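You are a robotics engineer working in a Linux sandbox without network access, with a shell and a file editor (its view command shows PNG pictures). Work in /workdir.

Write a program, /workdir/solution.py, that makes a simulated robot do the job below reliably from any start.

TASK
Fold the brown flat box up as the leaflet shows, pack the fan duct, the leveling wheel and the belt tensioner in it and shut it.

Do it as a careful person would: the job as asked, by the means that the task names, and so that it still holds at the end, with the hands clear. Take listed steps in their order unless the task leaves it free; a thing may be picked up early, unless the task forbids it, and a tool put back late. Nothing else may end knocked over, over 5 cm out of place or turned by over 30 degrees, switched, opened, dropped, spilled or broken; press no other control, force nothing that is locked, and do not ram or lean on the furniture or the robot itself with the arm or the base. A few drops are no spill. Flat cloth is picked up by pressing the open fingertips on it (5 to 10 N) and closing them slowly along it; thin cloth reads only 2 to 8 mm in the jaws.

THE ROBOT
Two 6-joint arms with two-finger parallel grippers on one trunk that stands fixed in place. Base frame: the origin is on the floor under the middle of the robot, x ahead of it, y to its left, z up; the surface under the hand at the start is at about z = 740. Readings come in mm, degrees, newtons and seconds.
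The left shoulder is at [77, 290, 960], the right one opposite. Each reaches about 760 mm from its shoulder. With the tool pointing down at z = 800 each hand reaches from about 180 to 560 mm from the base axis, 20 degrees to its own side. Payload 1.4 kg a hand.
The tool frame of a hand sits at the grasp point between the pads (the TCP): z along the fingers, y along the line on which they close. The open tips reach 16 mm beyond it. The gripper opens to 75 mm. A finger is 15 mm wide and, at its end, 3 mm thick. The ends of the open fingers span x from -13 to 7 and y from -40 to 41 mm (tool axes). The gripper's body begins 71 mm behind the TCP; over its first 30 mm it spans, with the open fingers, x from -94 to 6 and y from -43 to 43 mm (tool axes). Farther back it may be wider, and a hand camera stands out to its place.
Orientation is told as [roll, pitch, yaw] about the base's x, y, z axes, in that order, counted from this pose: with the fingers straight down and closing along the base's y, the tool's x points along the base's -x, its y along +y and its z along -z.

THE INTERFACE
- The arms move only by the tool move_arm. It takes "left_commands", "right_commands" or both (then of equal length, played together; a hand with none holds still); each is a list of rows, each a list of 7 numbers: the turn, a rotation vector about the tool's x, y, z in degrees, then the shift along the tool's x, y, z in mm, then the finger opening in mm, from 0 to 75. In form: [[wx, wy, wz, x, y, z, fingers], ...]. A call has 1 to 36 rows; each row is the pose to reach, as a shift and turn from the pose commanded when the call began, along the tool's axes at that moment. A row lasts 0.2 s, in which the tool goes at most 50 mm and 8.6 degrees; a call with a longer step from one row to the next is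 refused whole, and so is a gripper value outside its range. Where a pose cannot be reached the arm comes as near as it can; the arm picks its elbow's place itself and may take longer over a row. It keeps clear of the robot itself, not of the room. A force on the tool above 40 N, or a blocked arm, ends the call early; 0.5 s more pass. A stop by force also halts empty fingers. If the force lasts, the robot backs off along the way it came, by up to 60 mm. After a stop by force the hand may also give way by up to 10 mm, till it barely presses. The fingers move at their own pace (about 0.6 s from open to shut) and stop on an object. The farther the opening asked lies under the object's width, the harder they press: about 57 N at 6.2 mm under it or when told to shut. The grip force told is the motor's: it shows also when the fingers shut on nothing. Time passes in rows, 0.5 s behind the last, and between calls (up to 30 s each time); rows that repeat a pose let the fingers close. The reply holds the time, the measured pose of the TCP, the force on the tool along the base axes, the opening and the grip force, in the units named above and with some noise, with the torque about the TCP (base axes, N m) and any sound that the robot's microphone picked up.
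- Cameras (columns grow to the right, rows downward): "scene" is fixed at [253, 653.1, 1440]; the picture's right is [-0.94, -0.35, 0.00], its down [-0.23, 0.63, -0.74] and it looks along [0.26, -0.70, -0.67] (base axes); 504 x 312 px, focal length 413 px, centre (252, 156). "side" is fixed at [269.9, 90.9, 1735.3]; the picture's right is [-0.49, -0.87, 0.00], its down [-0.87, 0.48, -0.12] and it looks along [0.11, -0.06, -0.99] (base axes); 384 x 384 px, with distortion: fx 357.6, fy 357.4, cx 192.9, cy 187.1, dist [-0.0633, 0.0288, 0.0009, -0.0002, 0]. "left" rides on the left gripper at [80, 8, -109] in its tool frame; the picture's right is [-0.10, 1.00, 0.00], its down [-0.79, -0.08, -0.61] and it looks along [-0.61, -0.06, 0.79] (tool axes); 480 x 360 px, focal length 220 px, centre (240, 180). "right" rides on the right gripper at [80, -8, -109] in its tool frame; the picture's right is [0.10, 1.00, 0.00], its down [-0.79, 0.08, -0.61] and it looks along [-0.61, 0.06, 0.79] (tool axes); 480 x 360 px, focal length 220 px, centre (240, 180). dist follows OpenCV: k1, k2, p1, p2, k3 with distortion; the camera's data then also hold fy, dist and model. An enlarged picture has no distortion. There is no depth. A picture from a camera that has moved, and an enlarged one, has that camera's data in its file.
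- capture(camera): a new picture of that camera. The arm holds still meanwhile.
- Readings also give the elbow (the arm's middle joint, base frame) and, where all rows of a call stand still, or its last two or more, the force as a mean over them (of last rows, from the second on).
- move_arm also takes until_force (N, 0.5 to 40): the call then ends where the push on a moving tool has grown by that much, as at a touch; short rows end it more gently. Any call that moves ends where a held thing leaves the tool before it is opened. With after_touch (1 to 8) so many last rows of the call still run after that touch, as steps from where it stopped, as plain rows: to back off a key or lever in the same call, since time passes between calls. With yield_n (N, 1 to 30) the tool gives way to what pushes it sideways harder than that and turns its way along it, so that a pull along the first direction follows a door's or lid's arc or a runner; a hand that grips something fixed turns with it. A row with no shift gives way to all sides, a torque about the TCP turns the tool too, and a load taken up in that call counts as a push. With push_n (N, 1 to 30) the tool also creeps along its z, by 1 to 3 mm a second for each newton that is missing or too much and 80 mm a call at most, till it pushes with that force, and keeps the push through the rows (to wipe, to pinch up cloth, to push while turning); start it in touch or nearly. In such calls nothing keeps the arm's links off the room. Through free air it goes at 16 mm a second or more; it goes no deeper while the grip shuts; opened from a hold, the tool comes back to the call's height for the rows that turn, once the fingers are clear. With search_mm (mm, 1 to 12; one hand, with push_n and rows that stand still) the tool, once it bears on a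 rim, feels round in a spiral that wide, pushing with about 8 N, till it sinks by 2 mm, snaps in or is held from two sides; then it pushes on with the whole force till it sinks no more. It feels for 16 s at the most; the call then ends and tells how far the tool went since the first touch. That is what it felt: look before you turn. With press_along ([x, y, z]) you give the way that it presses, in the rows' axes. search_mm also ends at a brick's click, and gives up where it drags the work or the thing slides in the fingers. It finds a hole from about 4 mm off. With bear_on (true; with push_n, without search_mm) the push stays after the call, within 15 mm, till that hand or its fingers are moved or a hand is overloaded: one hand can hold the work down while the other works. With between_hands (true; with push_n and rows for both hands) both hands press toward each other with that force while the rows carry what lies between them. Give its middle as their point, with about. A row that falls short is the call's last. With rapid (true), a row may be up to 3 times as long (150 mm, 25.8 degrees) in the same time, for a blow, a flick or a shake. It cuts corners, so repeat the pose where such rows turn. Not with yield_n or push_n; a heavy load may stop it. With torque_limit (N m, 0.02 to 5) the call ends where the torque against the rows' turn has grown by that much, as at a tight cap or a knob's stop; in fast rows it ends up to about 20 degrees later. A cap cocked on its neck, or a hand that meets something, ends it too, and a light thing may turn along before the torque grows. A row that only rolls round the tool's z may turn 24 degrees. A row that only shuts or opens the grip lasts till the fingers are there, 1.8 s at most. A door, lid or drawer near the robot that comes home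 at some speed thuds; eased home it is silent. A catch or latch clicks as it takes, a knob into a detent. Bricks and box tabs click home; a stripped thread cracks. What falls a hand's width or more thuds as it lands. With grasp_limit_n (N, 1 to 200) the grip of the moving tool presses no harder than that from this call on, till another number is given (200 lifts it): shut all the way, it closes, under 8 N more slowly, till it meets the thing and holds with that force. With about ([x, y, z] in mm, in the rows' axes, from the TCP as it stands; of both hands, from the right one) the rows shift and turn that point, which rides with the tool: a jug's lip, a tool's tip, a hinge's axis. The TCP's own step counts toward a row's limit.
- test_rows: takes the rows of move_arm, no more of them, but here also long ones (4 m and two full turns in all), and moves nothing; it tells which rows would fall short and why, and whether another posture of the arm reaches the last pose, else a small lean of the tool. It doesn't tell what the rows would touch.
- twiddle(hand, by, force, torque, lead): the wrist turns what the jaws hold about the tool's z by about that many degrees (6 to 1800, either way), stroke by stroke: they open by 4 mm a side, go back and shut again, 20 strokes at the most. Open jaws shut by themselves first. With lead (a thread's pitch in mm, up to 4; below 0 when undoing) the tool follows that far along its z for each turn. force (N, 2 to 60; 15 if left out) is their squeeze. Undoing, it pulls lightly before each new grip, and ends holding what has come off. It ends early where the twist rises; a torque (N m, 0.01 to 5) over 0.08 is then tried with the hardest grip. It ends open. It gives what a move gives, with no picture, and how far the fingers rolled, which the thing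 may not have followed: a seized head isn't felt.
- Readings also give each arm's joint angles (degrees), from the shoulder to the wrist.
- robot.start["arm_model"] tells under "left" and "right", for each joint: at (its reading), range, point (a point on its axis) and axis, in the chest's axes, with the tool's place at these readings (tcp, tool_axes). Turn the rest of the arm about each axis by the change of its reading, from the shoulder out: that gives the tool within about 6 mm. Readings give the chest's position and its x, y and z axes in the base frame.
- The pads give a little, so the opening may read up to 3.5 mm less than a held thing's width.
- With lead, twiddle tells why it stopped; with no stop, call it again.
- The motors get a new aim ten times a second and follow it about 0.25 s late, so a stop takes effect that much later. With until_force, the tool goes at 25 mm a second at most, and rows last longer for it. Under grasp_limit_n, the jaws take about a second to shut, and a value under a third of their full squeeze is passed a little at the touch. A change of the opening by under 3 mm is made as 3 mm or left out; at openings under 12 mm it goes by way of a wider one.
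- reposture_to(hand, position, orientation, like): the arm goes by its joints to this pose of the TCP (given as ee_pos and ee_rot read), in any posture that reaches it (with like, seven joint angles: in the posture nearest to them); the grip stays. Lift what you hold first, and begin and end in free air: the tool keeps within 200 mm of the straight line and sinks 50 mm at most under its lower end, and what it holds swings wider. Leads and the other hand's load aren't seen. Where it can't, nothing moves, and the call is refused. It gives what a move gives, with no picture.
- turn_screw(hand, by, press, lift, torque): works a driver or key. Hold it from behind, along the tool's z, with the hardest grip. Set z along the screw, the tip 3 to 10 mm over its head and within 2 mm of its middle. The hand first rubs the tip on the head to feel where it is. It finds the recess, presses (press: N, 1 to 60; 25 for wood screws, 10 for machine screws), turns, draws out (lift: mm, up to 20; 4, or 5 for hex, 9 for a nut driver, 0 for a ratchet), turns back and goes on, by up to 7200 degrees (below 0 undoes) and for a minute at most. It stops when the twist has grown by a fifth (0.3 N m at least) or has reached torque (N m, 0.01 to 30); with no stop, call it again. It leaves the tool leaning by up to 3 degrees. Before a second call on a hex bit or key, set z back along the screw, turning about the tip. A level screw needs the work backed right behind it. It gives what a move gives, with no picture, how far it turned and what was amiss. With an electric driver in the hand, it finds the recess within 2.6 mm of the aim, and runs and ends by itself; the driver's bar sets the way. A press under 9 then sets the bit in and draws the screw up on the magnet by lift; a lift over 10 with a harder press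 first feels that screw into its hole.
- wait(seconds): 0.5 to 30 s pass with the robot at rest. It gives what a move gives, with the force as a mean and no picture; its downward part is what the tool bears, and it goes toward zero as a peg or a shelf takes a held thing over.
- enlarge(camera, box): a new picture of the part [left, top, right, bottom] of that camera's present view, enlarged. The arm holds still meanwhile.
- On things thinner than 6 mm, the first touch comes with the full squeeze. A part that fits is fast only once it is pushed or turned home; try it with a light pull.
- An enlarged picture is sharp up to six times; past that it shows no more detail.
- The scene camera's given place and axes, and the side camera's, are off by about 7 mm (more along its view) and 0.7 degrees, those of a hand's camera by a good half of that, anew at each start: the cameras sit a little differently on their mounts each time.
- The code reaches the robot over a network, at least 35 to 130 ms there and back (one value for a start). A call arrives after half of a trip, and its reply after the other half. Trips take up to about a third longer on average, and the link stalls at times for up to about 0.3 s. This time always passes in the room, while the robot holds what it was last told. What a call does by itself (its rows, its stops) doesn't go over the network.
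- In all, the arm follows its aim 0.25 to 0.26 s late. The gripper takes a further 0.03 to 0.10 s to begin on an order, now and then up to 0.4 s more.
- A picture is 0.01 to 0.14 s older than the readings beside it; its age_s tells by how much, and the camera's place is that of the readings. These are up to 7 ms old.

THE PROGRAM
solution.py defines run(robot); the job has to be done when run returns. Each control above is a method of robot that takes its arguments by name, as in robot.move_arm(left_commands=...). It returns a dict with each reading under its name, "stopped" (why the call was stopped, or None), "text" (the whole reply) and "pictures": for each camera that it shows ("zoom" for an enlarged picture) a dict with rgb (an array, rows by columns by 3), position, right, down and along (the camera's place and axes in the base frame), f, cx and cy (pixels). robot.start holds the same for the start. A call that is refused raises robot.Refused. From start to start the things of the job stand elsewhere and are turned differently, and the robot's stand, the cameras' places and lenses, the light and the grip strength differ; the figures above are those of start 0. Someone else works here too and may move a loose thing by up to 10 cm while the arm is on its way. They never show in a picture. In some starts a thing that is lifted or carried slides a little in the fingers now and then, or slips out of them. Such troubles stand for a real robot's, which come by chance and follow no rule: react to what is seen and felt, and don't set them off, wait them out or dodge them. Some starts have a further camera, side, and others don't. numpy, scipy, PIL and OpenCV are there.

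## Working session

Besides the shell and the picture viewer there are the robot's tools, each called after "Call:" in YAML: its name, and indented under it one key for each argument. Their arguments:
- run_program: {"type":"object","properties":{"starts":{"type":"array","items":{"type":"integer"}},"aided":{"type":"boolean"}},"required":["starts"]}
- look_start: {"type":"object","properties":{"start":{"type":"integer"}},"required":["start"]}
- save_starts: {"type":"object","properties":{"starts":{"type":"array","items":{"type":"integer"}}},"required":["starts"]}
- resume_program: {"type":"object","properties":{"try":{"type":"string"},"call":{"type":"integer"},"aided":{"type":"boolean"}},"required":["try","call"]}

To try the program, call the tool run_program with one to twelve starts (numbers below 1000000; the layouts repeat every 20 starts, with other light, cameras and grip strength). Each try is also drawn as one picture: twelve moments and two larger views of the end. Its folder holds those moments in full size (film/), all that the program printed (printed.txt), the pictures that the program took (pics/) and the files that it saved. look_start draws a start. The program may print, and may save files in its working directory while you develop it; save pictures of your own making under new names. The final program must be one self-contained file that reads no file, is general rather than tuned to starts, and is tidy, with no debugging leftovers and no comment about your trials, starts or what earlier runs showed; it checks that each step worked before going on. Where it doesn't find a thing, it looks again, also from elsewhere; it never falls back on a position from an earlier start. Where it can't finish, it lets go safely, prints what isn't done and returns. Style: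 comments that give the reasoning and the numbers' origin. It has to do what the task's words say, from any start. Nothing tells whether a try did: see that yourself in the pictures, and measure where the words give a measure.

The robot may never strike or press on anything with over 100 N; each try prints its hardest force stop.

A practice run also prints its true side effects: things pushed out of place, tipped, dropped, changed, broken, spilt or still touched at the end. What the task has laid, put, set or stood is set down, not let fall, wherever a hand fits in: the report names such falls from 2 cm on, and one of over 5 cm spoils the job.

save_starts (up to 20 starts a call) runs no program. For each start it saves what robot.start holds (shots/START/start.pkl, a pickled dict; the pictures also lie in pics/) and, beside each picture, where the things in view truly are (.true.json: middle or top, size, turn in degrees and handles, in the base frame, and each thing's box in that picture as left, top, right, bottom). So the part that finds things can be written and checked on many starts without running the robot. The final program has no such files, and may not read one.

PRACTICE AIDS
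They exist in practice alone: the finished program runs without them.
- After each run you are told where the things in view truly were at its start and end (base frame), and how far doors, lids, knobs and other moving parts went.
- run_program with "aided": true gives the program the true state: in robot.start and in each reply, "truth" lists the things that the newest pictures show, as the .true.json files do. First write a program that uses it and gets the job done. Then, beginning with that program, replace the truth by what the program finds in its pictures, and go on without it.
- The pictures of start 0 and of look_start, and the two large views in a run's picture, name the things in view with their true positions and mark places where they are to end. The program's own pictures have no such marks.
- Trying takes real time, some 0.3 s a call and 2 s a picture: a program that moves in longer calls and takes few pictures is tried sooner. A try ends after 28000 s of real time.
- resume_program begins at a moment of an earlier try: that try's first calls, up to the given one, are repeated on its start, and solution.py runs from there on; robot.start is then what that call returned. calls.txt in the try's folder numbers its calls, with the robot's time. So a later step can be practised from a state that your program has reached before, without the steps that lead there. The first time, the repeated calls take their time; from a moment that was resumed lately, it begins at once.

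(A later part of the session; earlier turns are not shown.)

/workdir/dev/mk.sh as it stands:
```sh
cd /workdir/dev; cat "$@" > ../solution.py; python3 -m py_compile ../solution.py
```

```bash
cd /workdir; ls -la . src dev; wc -l src/*; cat src/mk.sh; cat src/a_geo.py
```

```text
.:
total 84
drwxr-xr-x 10 agent agent  4096 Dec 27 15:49 .
drwxr-xr-x 22 root  root   4096 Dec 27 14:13 ..
drwxr-xr-x  2 agent agent  4096 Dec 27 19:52 __pycache__
drwxr-xr-x  2 agent agent  4096 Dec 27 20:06 dev
-rw-r--r--  1 agent agent   554 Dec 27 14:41 mos.py
drwxr-xr-x  2 agent agent  4096 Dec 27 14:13 pics
drwxr-xr-x 55 agent agent  4096 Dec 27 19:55 runs
drwxr-xr-x 22 agent agent  4096 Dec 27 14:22 shots
-rw-r--r--  1 agent agent 36092 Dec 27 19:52 solution.py
drwxr-xr-x  2 agent agent  4096 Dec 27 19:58 src
drwxr-xr-x  3 agent agent  4096 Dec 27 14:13 start0
-rw-r--r--  1 agent agent   540 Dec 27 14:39 tr.py
drwxr-xr-x  2 agent agent  4096 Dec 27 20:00 v

dev:
total 178776
drwxr-xr-x  2 agent agent      4096 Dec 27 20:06 .
drwxr-xr-x 10 agent agent      4096 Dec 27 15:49 ..
-rw-r--r--  1 agent agent      4301 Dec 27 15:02 bot0.py
-rw-r--r--  1 agent agent      1200 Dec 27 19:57 c1.py
-rw-r--r--  1 agent agent       786 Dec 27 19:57 c2.py
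-rw-r--r--  1 agent agent 182835746 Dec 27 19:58 cal.pkl
-rw-r--r--  1 agent agent      1453 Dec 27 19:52 cal1.py
-rw-r--r--  1 agent agent       583 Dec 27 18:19 d1.py
-rw-r--r--  1 agent agent       447 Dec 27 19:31 d2.py
-rw-r--r--  1 agent agent      1154 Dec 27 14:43 e1.py
-rw-r--r--  1 agent agent      1592 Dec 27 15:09 e2.py
-rw-r--r--  1 agent agent      3213 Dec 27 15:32 e3.py
-rw-r--r--  1 agent agent      2998 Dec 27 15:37 e4.py
-rw-r--r--  1 agent agent      1377 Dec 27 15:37 ex0.py
-rw-r--r--  1 agent agent      2769 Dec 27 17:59 fake.py
-rw-r--r--  1 agent agent      1540 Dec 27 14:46 g1.py
-rw-r--r--  1 agent agent       857 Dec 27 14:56 g2.py
-rw-r--r--  1 agent agent       699 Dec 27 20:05 l2.py
-rw-r--r--  1 agent agent      1068 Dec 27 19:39 lag.py
-rw-r--r--  1 agent agent       717 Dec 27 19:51 lay.py
-rw-r--r--  1 agent agent      3523 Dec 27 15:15 lib0.py
-rw-r--r--  1 agent agent        81 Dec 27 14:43 mk.sh
-rw-r--r--  1 agent agent       819 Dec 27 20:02 p0.py
-rw-r--r--  1 agent agent      2663 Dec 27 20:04 p1.py
-rw-r--r--  1 agent agent      3295 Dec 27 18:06 plan.py
-rw-r--r--  1 agent agent       786 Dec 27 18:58 q.py
-rw-r--r--  1 agent agent      1336 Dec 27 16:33 s1.py
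-rw-r--r--  1 agent agent      1632 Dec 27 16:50 s2.py
-rw-r--r--  1 agent agent      1841 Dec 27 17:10 s3.py
-rw-r--r--  1 agent agent       573 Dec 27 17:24 s4.py
-rw-r--r--  1 agent agent      4657 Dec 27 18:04 s5.py
-rw-r--r--  1 agent agent      2114 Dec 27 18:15 s6.py
-rw-r--r--  1 agent agent       592 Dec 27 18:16 s7.py
-rw-r--r--  1 agent agent       785 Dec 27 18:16 s8.py
-rw-r--r--  1 agent agent       876 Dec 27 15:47 top.py
-rw-r--r--  1 agent agent       588 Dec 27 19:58 v1.py
-rw-r--r--  1 agent agent      1201 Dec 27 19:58 v2.py
-rw-r--r--  1 agent agent      1260 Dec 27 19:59 v3.py
-rw-r--r--  1 agent agent       610 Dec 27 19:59 v4.py
-rw-r--r--  1 agent agent       843 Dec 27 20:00 v5.py
-rw-r--r--  1 agent agent      1978 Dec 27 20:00 v6.py
-rw-r--r--  1 agent agent      2012 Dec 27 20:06 v7.py
-rw-r--r--  1 agent agent      2577 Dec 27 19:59 vis.py
-rw-r--r--  1 agent agent     20674 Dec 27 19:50 x_job_48.py
-rw-r--r--  1 agent agent     21926 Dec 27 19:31 x_job_old43.py

src:
total 76
drwxr-xr-x  2 agent agent  4096 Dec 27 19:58 .
drwxr-xr-x 10 agent agent  4096 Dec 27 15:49 ..
-rw-r--r--  1 agent agent  1963 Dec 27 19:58 a_geo.py
-rw-r--r--  1 agent agent  7491 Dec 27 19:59 b_arm.py
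-rw-r--r--  1 agent agent  2977 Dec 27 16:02 c_box.py
-rw-r--r--  1 agent agent 12128 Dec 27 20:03 d_eyes.py
-rw-r--r--  1 agent agent   223 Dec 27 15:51 mk.sh
-rw-r--r--  1 agent agent 20674 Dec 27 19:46 x_job.py
-rw-r--r--  1 agent agent   685 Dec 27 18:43 y_run.py
-rw-r--r--  1 agent agent  1852 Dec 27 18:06 z_dev.py
-rw-r--r--  1 agent agent  1351 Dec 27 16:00 zz_main.py
   82 src/a_geo.py
  147 src/b_arm.py
   66 src/c_box.py
  225 src/d_eyes.py
    2 src/mk.sh
  338 src/x_job.py
    8 src/y_run.py
   28 src/z_dev.py
   28 src/zz_main.py
  924 total
# usage: mk.sh RESUME STOP
cd /workdir/src; (cat a_geo.py b_arm.py c_box.py z_dev.py x_job.py y_run.py; echo "RESUME = $1; STOP = '$2'; QUIET = False"; cat zz_main.py) > ../solution.py; python3 -m py_compile ../solution.py
import re

import cv2
import numpy as np
from scipy.optimize import least_squares
from scipy.spatial import ConvexHull
from scipy.spatial.transform import Rotation

X, Y, Z = np.eye(3)
DOWN = np.diag([-1.0, 1.0, -1.0])       # the tool's axes with the fingers straight down
HANDS = ('left', 'right')
OTHER = {'left': 'right', 'right': 'left'}
TABLE = 740.0
TIP = 16.0                              # the fingertips lie this far beyond the TCP


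class Trouble(Exception):
    """A step did not work and trying again did not help."""


# ---------------------------------------------------------------- geometry

def unit(v):
    v = np.asarray(v, float)
    return v / np.linalg.norm(v)


def cos_sin(deg):
    return np.cos(np.radians(deg)), np.sin(np.radians(deg))


def turn(vector):
    """Rotation matrix of a rotation vector in degrees."""
    return cv2.Rodrigues(np.radians(np.asarray(vector, float)))[0]


def rot(axis, deg):
    return turn(unit(axis) * deg)


def turn_of(R):
    """Rotation vector, in degrees, of a rotation matrix."""
    return np.degrees(Rotation.from_matrix(R).as_rotvec())


def pose(p=(0, 0, 0), R=np.eye(3)):
    T = np.eye(4)
    T[:3, :3], T[:3, 3] = R, p
    return T


def inv(T):
    return pose(-T[:3, :3].T @ T[:3, 3], T[:3, :3].T)


def apply(T, p):
    return np.asarray(p, float) @ T[:3, :3].T + T[:3, 3]


def blend(A, B, s):
    return pose(A[:3, 3] + s * (B[:3, 3] - A[:3, 3]), A[:3, :3] @ turn(s * turn_of(A[:3, :3].T @ B[:3, :3])))


def frame(z, x):
    z = unit(z)
    x = unit(np.asarray(x, float) - z * np.dot(x, z))
    return np.column_stack([x, np.cross(z, x), z])


def on_table(x, y, yaw):
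    return pose([x, y, TABLE], rot(Z, yaw))


def yaw_of(T):
    return np.degrees(np.arctan2(T[1, 0], T[0, 0]))


def leaning(toward, deg, yaw=0.0):
    """Tool axes: fingers down and turned by yaw, then the wrist tipped toward a level direction."""
    return rot(np.cross(Z, toward), deg) @ rot(Z, yaw) @ DOWN
```

```bash
cd /workdir; cat src/b_arm.py src/c_box.py
```

```text
# ---------------------------------------------------------------- the arms

JOINTS = [0, 1, 3, 4, 5, 6]                         # the third joint never moves
STIFFNESS = np.array([75, 75, 75, 13, 12, 12.0])    # N m/rad: torque over lag of each joint


class Arm:
    """Kinematics of one arm, and the command that makes its soft joints give a wanted force."""

    def __init__(self, start, hand):
        model = start['arm_model'][hand]
        self.chest = pose(start['chest position'], np.array(start['chest axes']).T)
        self.zero = np.array(model['at'])[JOINTS]
        self.range = np.array(model['range'])[JOINTS] + [2, -2]
        self.range[2, 0] = 24       # an elbow straighter than this is not followed
        self.points = np.array(model['point'])[JOINTS]
        self.axes = np.array([unit(model['axis'][j]) for j in JOINTS])
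        self.tool = pose(model['tcp'], frame(model['tool_axes'][2], model['tool_axes'][0]))

    def forward(self, q):
        """Tool pose and Jacobian (mm and rad per rad) at the joint angles q."""
        T, points, axes = self.chest, [], []
        for point, axis, angle in zip(self.points, self.axes, q - self.zero):
            points.append(apply(T, point))
            axes.append(T[:3, :3] @ axis)
            R = turn(axis * angle)
            T = T @ pose(point - R @ point, R)
        T = T @ self.tool
        return T, np.vstack([np.cross(axes, T[:3, 3] - np.array(points)).T, np.array(axes).T])

    def solve(self, T, q):
        """Joint angles for the pose T, starting from q, and by how many mm they miss it."""
        weight = np.array([1, 1, 1, 200, 200, 200.0])
        for _ in range(60):
            now, J = self.forward(q)
            error = np.r_[T[:3, 3] - now[:3, 3], np.radians(turn_of(T[:3, :3] @ now[:3, :3].T))] * weight
            if np.linalg.norm(error) < 0.05:
                break
            J = J * weight[:, None]
            step = np.degrees(np.linalg.solve(J.T @ J + 25 * np.eye(6), J.T @ error))
            q = np.clip(q + step * min(1, 20 / np.abs(step).max()), self.range[:, 0], self.range[:, 1])
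        return q, np.linalg.norm(error)

    def posture(self, T):
        """Elbow-up joint angles for the pose T, and by how many mm they miss it."""
        wrist = apply(inv(self.chest) @ T, [-44, 0, -200]) - self.points[0]
        heading = -np.degrees(np.arctan2(wrist[1], wrist[0]))
        return min((self.solve(T, np.array([heading, 20, 88, 70, 90, roll])) for roll in (0, 80, -80)),
                   key=lambda found: round(found[1]))

    def sway(self, q):
        """Shift (mm) and turn (degrees) of the tool for each degree of each joint and each mm of the arm's foot."""
        J = self.forward(q)[1]
        return np.c_[np.r_[np.radians(J[:3]), J[3:]], np.eye(6, 3)]

    def pushing(self, T, force, q):
        """The pose to command so that the tool rests at T while its tips push with this force."""
        q, _ = self.solve(T, q)
        J = self.forward(q)[1]
        torque = J.T @ np.r_[force, np.cross(TIP * T[:3, 2], force)] / 1000
        return self.forward(q + np.degrees(torque / STIFFNESS))[0]


class Hands:
    """Moves both hands through absolute poses and keeps the last readings."""

    def __init__(self, robot):
        self.robot, self.last = robot, robot.start
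        self.arm = {h: Arm(robot.start, h) for h in HANDS}
        self.command = {h: self.read(h) for h in HANDS}
        self.gap = {h: self.last[h + '_finger_gap'] for h in HANDS}

    def read(self, hand):
        roll, pitch, yaw = self.last[hand + '_ee_rot']
        return pose(self.last[hand + '_ee_pos'], rot(Z, yaw) @ rot(Y, pitch) @ rot(X, roll) @ DOWN)

    def joints(self, hand):
        return np.array(self.last[hand + '_joint angles'])[JOINTS]

    def go(self, paths, mm=30.0, deg=7.0, rest=0, card=4, **options):
        """Play {hand: [(pose, opening), ...]} together; tells whether the hands got through."""
        rows = self.in_steps(paths, mm, deg)
        rows = self.in_steps({h: self.within_reach(h, r) for h, r in rows.items()}, 49, 8.4)
        rows = {h: r + r[-1:] * rest for h, r in rows.items()}
        for first in range(0, len(next(iter(rows.values()))), 36):
            part = {h: r[first:first + 36] for h, r in rows.items()}
            commands = {h + '_commands': [self.row(h, *row) for row in r] for h, r in part.items()}
            self.last = self.robot.move_arm(**commands, **options)
            for h, r in part.items():
                self.command[h], self.gap[h] = r[-1]
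            stopped = self.last['stopped'] or ''
            short = [self.last[k] for k in self.last if 'out of reach' in k]
            if stopped or short:
                # A stop makes the measured poses the commanded ones, for both hands.
                ahead = {h: [(self.command[h], self.gap[h])] for h in HANDS}
                for h in HANDS if stopped else paths:
                    self.command[h] = self.read(h)
                if card and 'left the tool' in stopped:
                    row = first + int(re.search(r'row (\d+)', stopped).group(1)) - 1
                    ahead.update({h: r[min(row, len(r) - 1):] for h, r in rows.items()})
                    print('  (on after:', stopped[:40], ')')
                    return self.go(ahead, mm, deg, 0, card - 1, **options)
                print('  move cut short:', stopped or short[0])
                return False
        return True

    def in_steps(self, paths, mm, deg):
        """The paths cut into rows of at most mm and deg, equally many for each hand."""
        count = max(map(len, paths.values()))
        paths = {h: [(self.command[h], self.gap[h])] + p + p[-1:] * (count - len(p)) for h, p in paths.items()}
        rows = {h: [] for h in paths}
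        for i in range(count):
            steps = [inv(p[i][0]) @ p[i + 1][0] for p in paths.values()]
            n = max(int(np.ceil(max(np.linalg.norm(S[:3, 3]) / mm, np.linalg.norm(turn_of(S[:3, :3])) / deg, 0.5)))
                    for S in steps)
            for h, p in paths.items():
                (A, a), (B, b) = p[i:i + 2]
                rows[h] += [(blend(A, B, k / n), a + (b - a) * k / n) for k in range(1, n + 1)]
        return rows

    def within_reach(self, hand, rows):
        """The rows, each moved to the nearest pose that the joints allow, so that none falls short."""
        arm, q, out = self.arm[hand], self.joints(hand), []
        worst = 0
        for T, gap in rows:
            q, miss = arm.solve(T, q)
            worst = max(worst, miss)
            out.append((arm.forward(q)[0] if miss > 0.3 else T, gap))
        if worst > 3: print('  (clamped %s by %.0f)' % (hand, worst), q.round())
        return out

    def way_to(self, hand, T, gap):
        """A free way to the pose T. It is even in the joints, so the wrist never winds the wrong way round."""
        arm, start = self.arm[hand], self.command[hand]
        first, last = arm.solve(start, self.joints(hand))[0], arm.posture(T)[0]
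        path = []
        for s in np.linspace(0, 1, 7)[1:-1]:
            step = arm.forward(first + s * (last - first))[0]
            step[2, 3] = max(step[2, 3], start[2, 3] + s * (T[2, 3] - start[2, 3]))
            path.append((step, self.gap[hand] + s * (gap - self.gap[hand])))
        return path + [(T, gap)]

    def row(self, hand, T, gap):
        step = inv(self.command[hand]) @ T
        return [float(v) for v in (*turn_of(step[:3, :3]), *step[:3, 3], np.clip(gap, 0, 75))]


# ---------------------------------------------------------------- the box
# Box frame: origin on the table under the middle of the bottom, x toward the lid, z up.
# The outlines (mm) were measured in close pictures of the flat blank.

CARD = 3.0
SPRING_BACK = 25.0      # degrees that a crease gives back when it is let go
CREASE = 1.7            # N mm that each mm of a crease's length takes to yield


def both_halves(half):
    return half + [(x, -y) for x, y in half[::-1]]


def blank():
    """name: (parent, point on the crease, direction from the crease to the free edge, outline)."""
    panels = {
        'bottom': (None, (0, 0), (1, 0), both_halves([(-66.5, 81.5), (66.5, 81.5)])),
        'front wall': ('bottom', (-66.5, 0), (-1, 0), both_halves([(-109.7, 83), (-66.5, 83)])),
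        'wall top': ('front wall', (-109.7, 0), (-1, 0), both_halves([(-116.2, 79), (-109.7, 79)])),
        'inner wall': ('wall top', (-116.2, 0), (-1, 0), both_halves(
            [(-158, 28), (-160.5, 28), (-160.5, 61), (-158, 61), (-158, 77), (-116.2, 79)])),
        'back wall': ('bottom', (66.5, 0), (1, 0), both_halves([(66.5, 81.5), (110, 81.5)])),
        'lid': ('back wall', (110, 0), (1, 0), both_halves([(110, 77), (233, 77)])),
        'lid flap': ('lid', (233, 0), (1, 0), both_halves([(233, 71.5), (268, 60)])),
    }
    for hand, s in zip(HANDS, (1, -1)):
        def mirrored(*points):
            return [(x, s * y) for x, y in points][::s]
        side = hand + ' side'
        panels[side] = ('bottom', (0, s * 81.5), (0, s), mirrored((-63, 81.5), (-63, 125), (63.3, 125), (63.3, 81.5)))
        panels[hand + ' front ear'] = (side, (-63, s * 104), (-1, 0), mirrored(
            (-119.5, 85), (-119.5, 113), (-101.5, 123), (-63, 123), (-63, 85)))
        panels[hand + ' back ear'] = (side, (63.3, s * 104), (1, 0), mirrored(
            (63.3, 85), (63.3, 123), (95, 123), (114, 112), (114, 85)))
        panels[hand + ' lid wing'] = ('lid', (171.5, s * 77), (0, s), mirrored(
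            (117, 77), (124, 92), (138, 104), (156, 111.5), (213.5, 111.5), (226, 77)))
    return panels


PANELS = blank()
CREASES = [name for name in PANELS if name != 'bottom']


def crease_frame(name):
    """In the flat blank: origin on the crease, x toward the free edge, z out of the inner face."""
    _, point, out, _ = PANELS[name]
    return pose([*point, CARD / 2], frame(Z, [*out, 0]))


CREASE_FRAME = {name: crease_frame(name) for name in PANELS}


def folded(angles):
    """For each panel, the motion from its place in the flat blank to its place at these angles."""
    motion = {'bottom': np.eye(4)}
    for name in CREASES:
        C = CREASE_FRAME[name]
        motion[name] = motion[PANELS[name][0]] @ C @ pose(R=turn(-Y * angles.get(name, 0.0))) @ inv(C)
    return motion


def panel_frame(name, angles):
    """The crease frame of a panel, carried along to where the panel stands at these angles."""
    return folded(angles)[name] @ CREASE_FRAME[name]
```

```bash
cd /workdir; cat src/d_eyes.py
```

```text
# ---------------------------------------------------------------- seeing the box

SLOTS = [[(-63.5, y), (-58.5, y), (-58.5, y + 35), (-63.5, y + 35)] for y in (27, -62)]
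BROWN = 0.45            # log(red/blue) of the card, over that of the table, under any light


def solid(points):
    """The planes (outward normal, offset) of the convex body round these points."""
    return np.unique(ConvexHull(points).equations.round(6), axis=0)


def block(x, y, z):
    return [(a, b, c) for a in x for b in y for c in z]


def hand_solids(gap, margin):
    """Fingers, body, camera and wrist in the tool frame, grown by a margin."""
    fingers = [block((-5, 7), (s * gap / 2, s * (gap / 2 + 3)), (TIP,))
               + block((-50, 7), (s * gap / 2, s * (gap / 2 + 9)), (-14,))
               + block((-95, 7), (s * gap / 2, s * (gap / 2 + 28)), (-58, -72)) for s in (1, -1)]
    rest = [block((-95, 7), (-52, 52), (-66, -135)), block((0, 100), (-30, 30), (-89, -135)),
            block((-86, -2), (-42, 42), (-135, -290))]
    return [solid(part) - [0, 0, 0, margin] for part in fingers + rest]


def moved(planes, T):
    return planes @ inv(T)


def cast(eye, rays, solids):
    """For each ray and solid, how far along the ray it is met (inf where it is missed)."""
    planes = np.vstack(solids)
    firsts = np.cumsum([0] + [len(s) for s in solids[:-1]])
    slope = rays @ planes[:, :3].T + 1e-9
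    t = -(planes[:, :3] @ eye + planes[:, 3]) / slope
    enter = np.maximum.reduceat(np.where(slope < 0, t, 0), firsts, axis=1)
    leave = np.minimum.reduceat(np.where(slope > 0, t, np.inf), firsts, axis=1)
    return np.where(enter < leave, enter, np.inf)


def rim_points():
    """Rows of (panel, x, y, outward x, outward y) every 5 mm along all outlines of the blank."""
    rows = []
    outlines = [(k, PANELS[name][3], 1) for k, name in enumerate(PANELS)] + [(0, slot, -1) for slot in SLOTS]
    for k, outline, outward in outlines:
        corners = np.array(outline, float)
        outward *= np.sign(cv2.contourArea(np.float32(corners), True))
        for a, b in zip(corners, np.roll(corners, -1, 0)):
            n = int(round(np.linalg.norm(b - a) / 5 - 0.2))
            along = unit(b - a)
            rows += [(k, *(a + (b - a) * (i + 0.5) / n), outward * along[1], -outward * along[0]) for i in range(n)]
    return np.array(rows)


RIM = rim_points()
RIM_PANEL = RIM[:, 0].astype(int)
SOLIDS = [solid([(x, y, z) for x, y in PANELS[name][3] for z in (0, CARD)]) for name in PANELS]


def hangs_on(name, crease):
    return name is not None and (name == crease or hangs_on(PANELS[name][0], crease))


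HANGS = np.array([[hangs_on(name, crease) for crease in CREASES] for name in PANELS])


class Picture:
    """A hand camera's picture, and how the hands stood when it was taken."""

    def __init__(self, data, hand, hands):
        self.hand = hand
        self.readings = {h: (hands.read(h), hands.arm[h].sway(hands.joints(h))) for h in HANDS}
        self.f, self.centre = data['f'], np.array([data['cx'], data['cy']]) - 0.5
        self.rgb = data['rgb']
        level = np.log(cv2.GaussianBlur(self.rgb.astype(np.float32), (0, 0), 0.6) + 6)
        self.level = level
        self.light = level[..., 1]
        self.brown = level[..., 0] - level[..., 2]
        self.solids = {h: hand_solids(hands.last[h + '_finger_gap'], 3 if h == hand else 12) for h in HANDS}
        del self.solids[hand][3:]       # a camera sees neither itself nor its wrist

    def project(self, camera, points):
        p = apply(inv(camera), points)
        return self.centre + self.f * p[..., :2] / np.maximum(p[..., 2:], 1), p[..., 2]

    def rays(self, camera, pixels):
        """Directions through the pixels, of unit length along the camera's axis."""
        return np.c_[(pixels - self.centre) / self.f, np.ones(len(pixels))] @ camera[:3, :3].T

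    def holds(self, pixels, margin=3):
        return ((pixels > margin) & (pixels < np.array(self.light.shape[::-1]) - 1 - margin)).all(-1)

    def profiles(self, image, pixels, normals, reach):
        """The image along each normal in half pixels, averaged over 5 pixels along the edge."""
        steps = np.arange(-reach, reach + 0.25, 0.5)[None, :, None] * normals[:, None]
        total = 0
        for aside in (-2, 0, 2):
            at = np.float32((pixels + aside * normals[:, ::-1] * [1, -1])[:, None] + steps)
            total = total + cv2.remap(image, at, None, cv2.INTER_LINEAR, borderMode=cv2.BORDER_REPLICATE)
        return total / 3


def step_down(profiles):
    """At each place of a profile, the mean of the 2 pixels before it less that of the 2 after it."""
    kernel = np.float32([[1, 1, 1, 1, 0, -1, -1, -1, -1]]) / 4
    return cv2.filter2D(profiles, -1, kernel, borderType=cv2.BORDER_REPLICATE)


class Eyes:
    """A Kalman filter on the hand cameras' pictures.

    Its state is the box's place (x, y, yaw), the angle of each crease, and for each hand the shift and
    the turn by which it truly lies off its readings. It is measured by the edges of the card.
    """
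    BOX = slice(0, 3)
    ANGLES = slice(3, 3 + len(CREASES))
    ERROR = {h: slice(3 + len(CREASES) + 9 * i, 12 + len(CREASES) + 9 * i) for i, h in enumerate(HANDS)}

    def __init__(self, hands):
        self.hands = hands
        self.state = np.zeros(self.ERROR['right'].stop)
        self.spread = np.diag(np.r_[100, 100, 30, [0.3] * len(CREASES), [1, 1, 1.5, 4, 3, 3, 10, 8, 5] * 2] ** 2.0)
        self.mount = {}
        for h in HANDS:
            # Where the hands start, the offsets of the joints all but cancel at the TCP (to some 4 mm).
            own, shift = (self.ERROR[h],) * 2, hands.arm[h].sway(hands.joints(h))[:3]
            self.spread[own] = np.linalg.inv(np.linalg.inv(self.spread[own]) + shift.T @ shift / 4 ** 2)
            data = hands.robot.start['pictures'][h]
            axes = np.column_stack([data['right'], data['down'], data['along']])
            self.mount[h] = inv(hands.read(h)) @ pose(data['position'], frame(axes[:, 2], axes[:, 0]))

    def true(self, hand, reading, state):
        T, sway = reading
        error = sway @ state[self.ERROR[hand]]
        return pose(T[:3, 3] + error[:3], turn(error[3:]) @ T[:3, :3])

    def camera(self, picture, state):
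        return self.true(picture.hand, picture.readings[picture.hand], state) @ self.mount[picture.hand]

    def calibrate(self, picture):
        """Shift the camera on its mount so that the open fingertips lie where the picture shows them."""
        mount = self.mount[picture.hand]
        tips = np.array([[6, s * 39.4, 15.5] for s in (1, -1)])
        seen = []
        for left, top in np.int32(picture.project(mount, tips)[0]) - 25:
            window = cv2.resize(picture.rgb[top:top + 50, left:left + 50, 1], None, fx=4, fy=4,
                                interpolation=cv2.INTER_CUBIC)
            dark = window < np.mean(np.percentile(window, (3, 60)))
            _, labels = cv2.connectedComponents(np.uint8(dark))
            rows, columns = np.nonzero(labels == np.argmax(np.bincount(labels[-1], dark[-1])))
            seen.append([left + (columns[rows < rows.min() + 8].mean() + 0.5) / 4 - 0.5, top + rows.min() / 4 - 0.5])
        shifted = lambda d: pose(mount[:3, 3] + d, mount[:3, :3])
        found = least_squares(lambda d: np.r_[(picture.project(shifted(d), tips)[0] - seen).ravel(), d / 8], np.zeros(3))
        good = found.cost < 5
        if good:
            self.mount[picture.hand] = shifted(found.x)
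        return good, found.x, found.cost

    def edges(self, picture, state, chosen=slice(None)):
        """The card's edges that the picture should show: pixels, normals, kind, and the normal shift per state."""
        box, camera = on_table(*state[self.BOX]), self.camera(picture, state)
        motions = np.array([box @ M for M in folded(dict(zip(CREASES, state[self.ANGLES]))).values()])
        rim, panel = RIM[chosen], RIM_PANEL[chosen]
        M = motions[panel]
        middle = (M[:, :3, :2] @ rim[:, 1:3, None])[..., 0] + M[:, :3, 3] + M[:, :3, 2] * CARD / 2
        pixels, depth = picture.project(camera, middle)
        keep = picture.holds(pixels, 5) & (depth > 30)
        rim, panel, M, middle, pixels, depth = (v[keep] for v in (rim, panel, M, middle, pixels, depth))
        outward = (M[:, :3, :2] @ rim[:, 3:, None])[..., 0]
        # The plane through the eye and the edge; its normal points off the card.
        across = np.cross(middle - camera[:3, 3], np.cross(M[:, :3, 2], outward))
        across *= np.sign(np.sum(across * outward, 1, keepdims=True) + 1e-9)
        across /= np.linalg.norm(across @ camera[:3, :2], axis=1, keepdims=True)
        normals = across @ camera[:3, :2]
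        # Of the card's two faces, the one that stands out farther makes the outline.
        points = middle + M[:, :3, 2] * CARD / 2 * np.sign(np.sum(across * M[:, :3, 2], 1, keepdims=True))
        pixels, depth = picture.project(camera, points)
        card = [moved(s, T) for s, T in zip(SOLIDS, motions)]
        hands = [moved(s, self.true(h, picture.readings[h], state)) for h in HANDS for s in picture.solids[h]]
        met = cast(camera[:3, 3], picture.rays(camera, pixels + 2.5 * normals), card + hands)
        met[np.arange(len(panel)), panel] = np.inf
        behind = met[:, :len(card)].min(1) - depth
        free = np.isinf(met[:, len(card):]).all(1)
        keep = free & (behind > 10)
        panel, points, across = panel[keep], points[keep], across[keep] * picture.f / depth[keep, None]
        slopes = np.zeros((len(points), len(state)))
        twist = lambda centre: np.radians(np.cross(points - centre, across))
        slopes[:, self.BOX] = np.c_[across[:, :2], twist(box[:3, 3])[:, 2]]
        for k, name in enumerate(CREASES):
            C = motions[k + 1] @ CREASE_FRAME[name]
            slopes[:, self.ANGLES.start + k] = HANGS[panel, k] * (twist(C[:3, 3]) @ -C[:3, 1])
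        tool = self.true(picture.hand, picture.readings[picture.hand], state)
        slopes[:, self.ERROR[picture.hand]] = -np.c_[across, twist(tool[:3, 3])] @ picture.readings[picture.hand][1]
        return pixels[keep], normals[keep], np.isinf(behind[keep]), slopes

    def offsets(self, picture, pixels, normals, outline, reach):
        """How far along each normal the nearest fitting edge of the picture lies (nan: none within reach)."""
        if not len(pixels):
            return np.zeros(0)
        brown = step_down(picture.profiles(picture.brown, pixels, normals, reach + 3))
        light = np.abs(step_down(picture.profiles(picture.light, pixels, normals, reach + 3)))
        strength = np.where(outline[:, None], brown / (0.4 * BROWN), light / 0.15)
        before, here, after = strength[:, 5:-7], strength[:, 6:-6], strength[:, 7:-5]
        places = np.arange(-reach, reach + 0.25, 0.5) + 0.25 * (after - before) / np.maximum(2 * here - before - after, 1e-6)
        places[(here < 1) | (here < before) | (here <= after)] = np.inf
        nearest = places[np.arange(len(places)), np.abs(places).argmin(1)]
        return np.where(np.isinf(nearest), np.nan, nearest)

    def fit(self, pictures, state, reaches=(24, 18, 12, 8, 6, 4, 3, 3)):
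        """Gauss-Newton from this state with a narrowing search; gives state, spread and share of the outline found."""
        prior = np.linalg.inv(self.spread)
        for reach in reaches:
            weight, pull, found = prior.copy(), prior @ (self.state - state), []
            for picture in pictures:
                pixels, normals, outline, slopes = self.edges(picture, state)
                off = self.offsets(picture, pixels, normals, outline, reach)
                w = np.where(outline, 1, 0.25 * (reach <= 4)) / (1 + (off / (0.4 * reach)) ** 2) ** 2 / (3 + 0.1 * reach ** 2)
                w, off = np.nan_to_num(w), np.nan_to_num(off, nan=99)
                weight += (slopes.T * w) @ slopes
                pull += slopes.T @ (w * off)
                found += list(np.abs(off[outline]) < 2)
            state = state + np.linalg.solve(weight, pull)
        return state, np.linalg.inv(weight), (sum(found), len(found))
```

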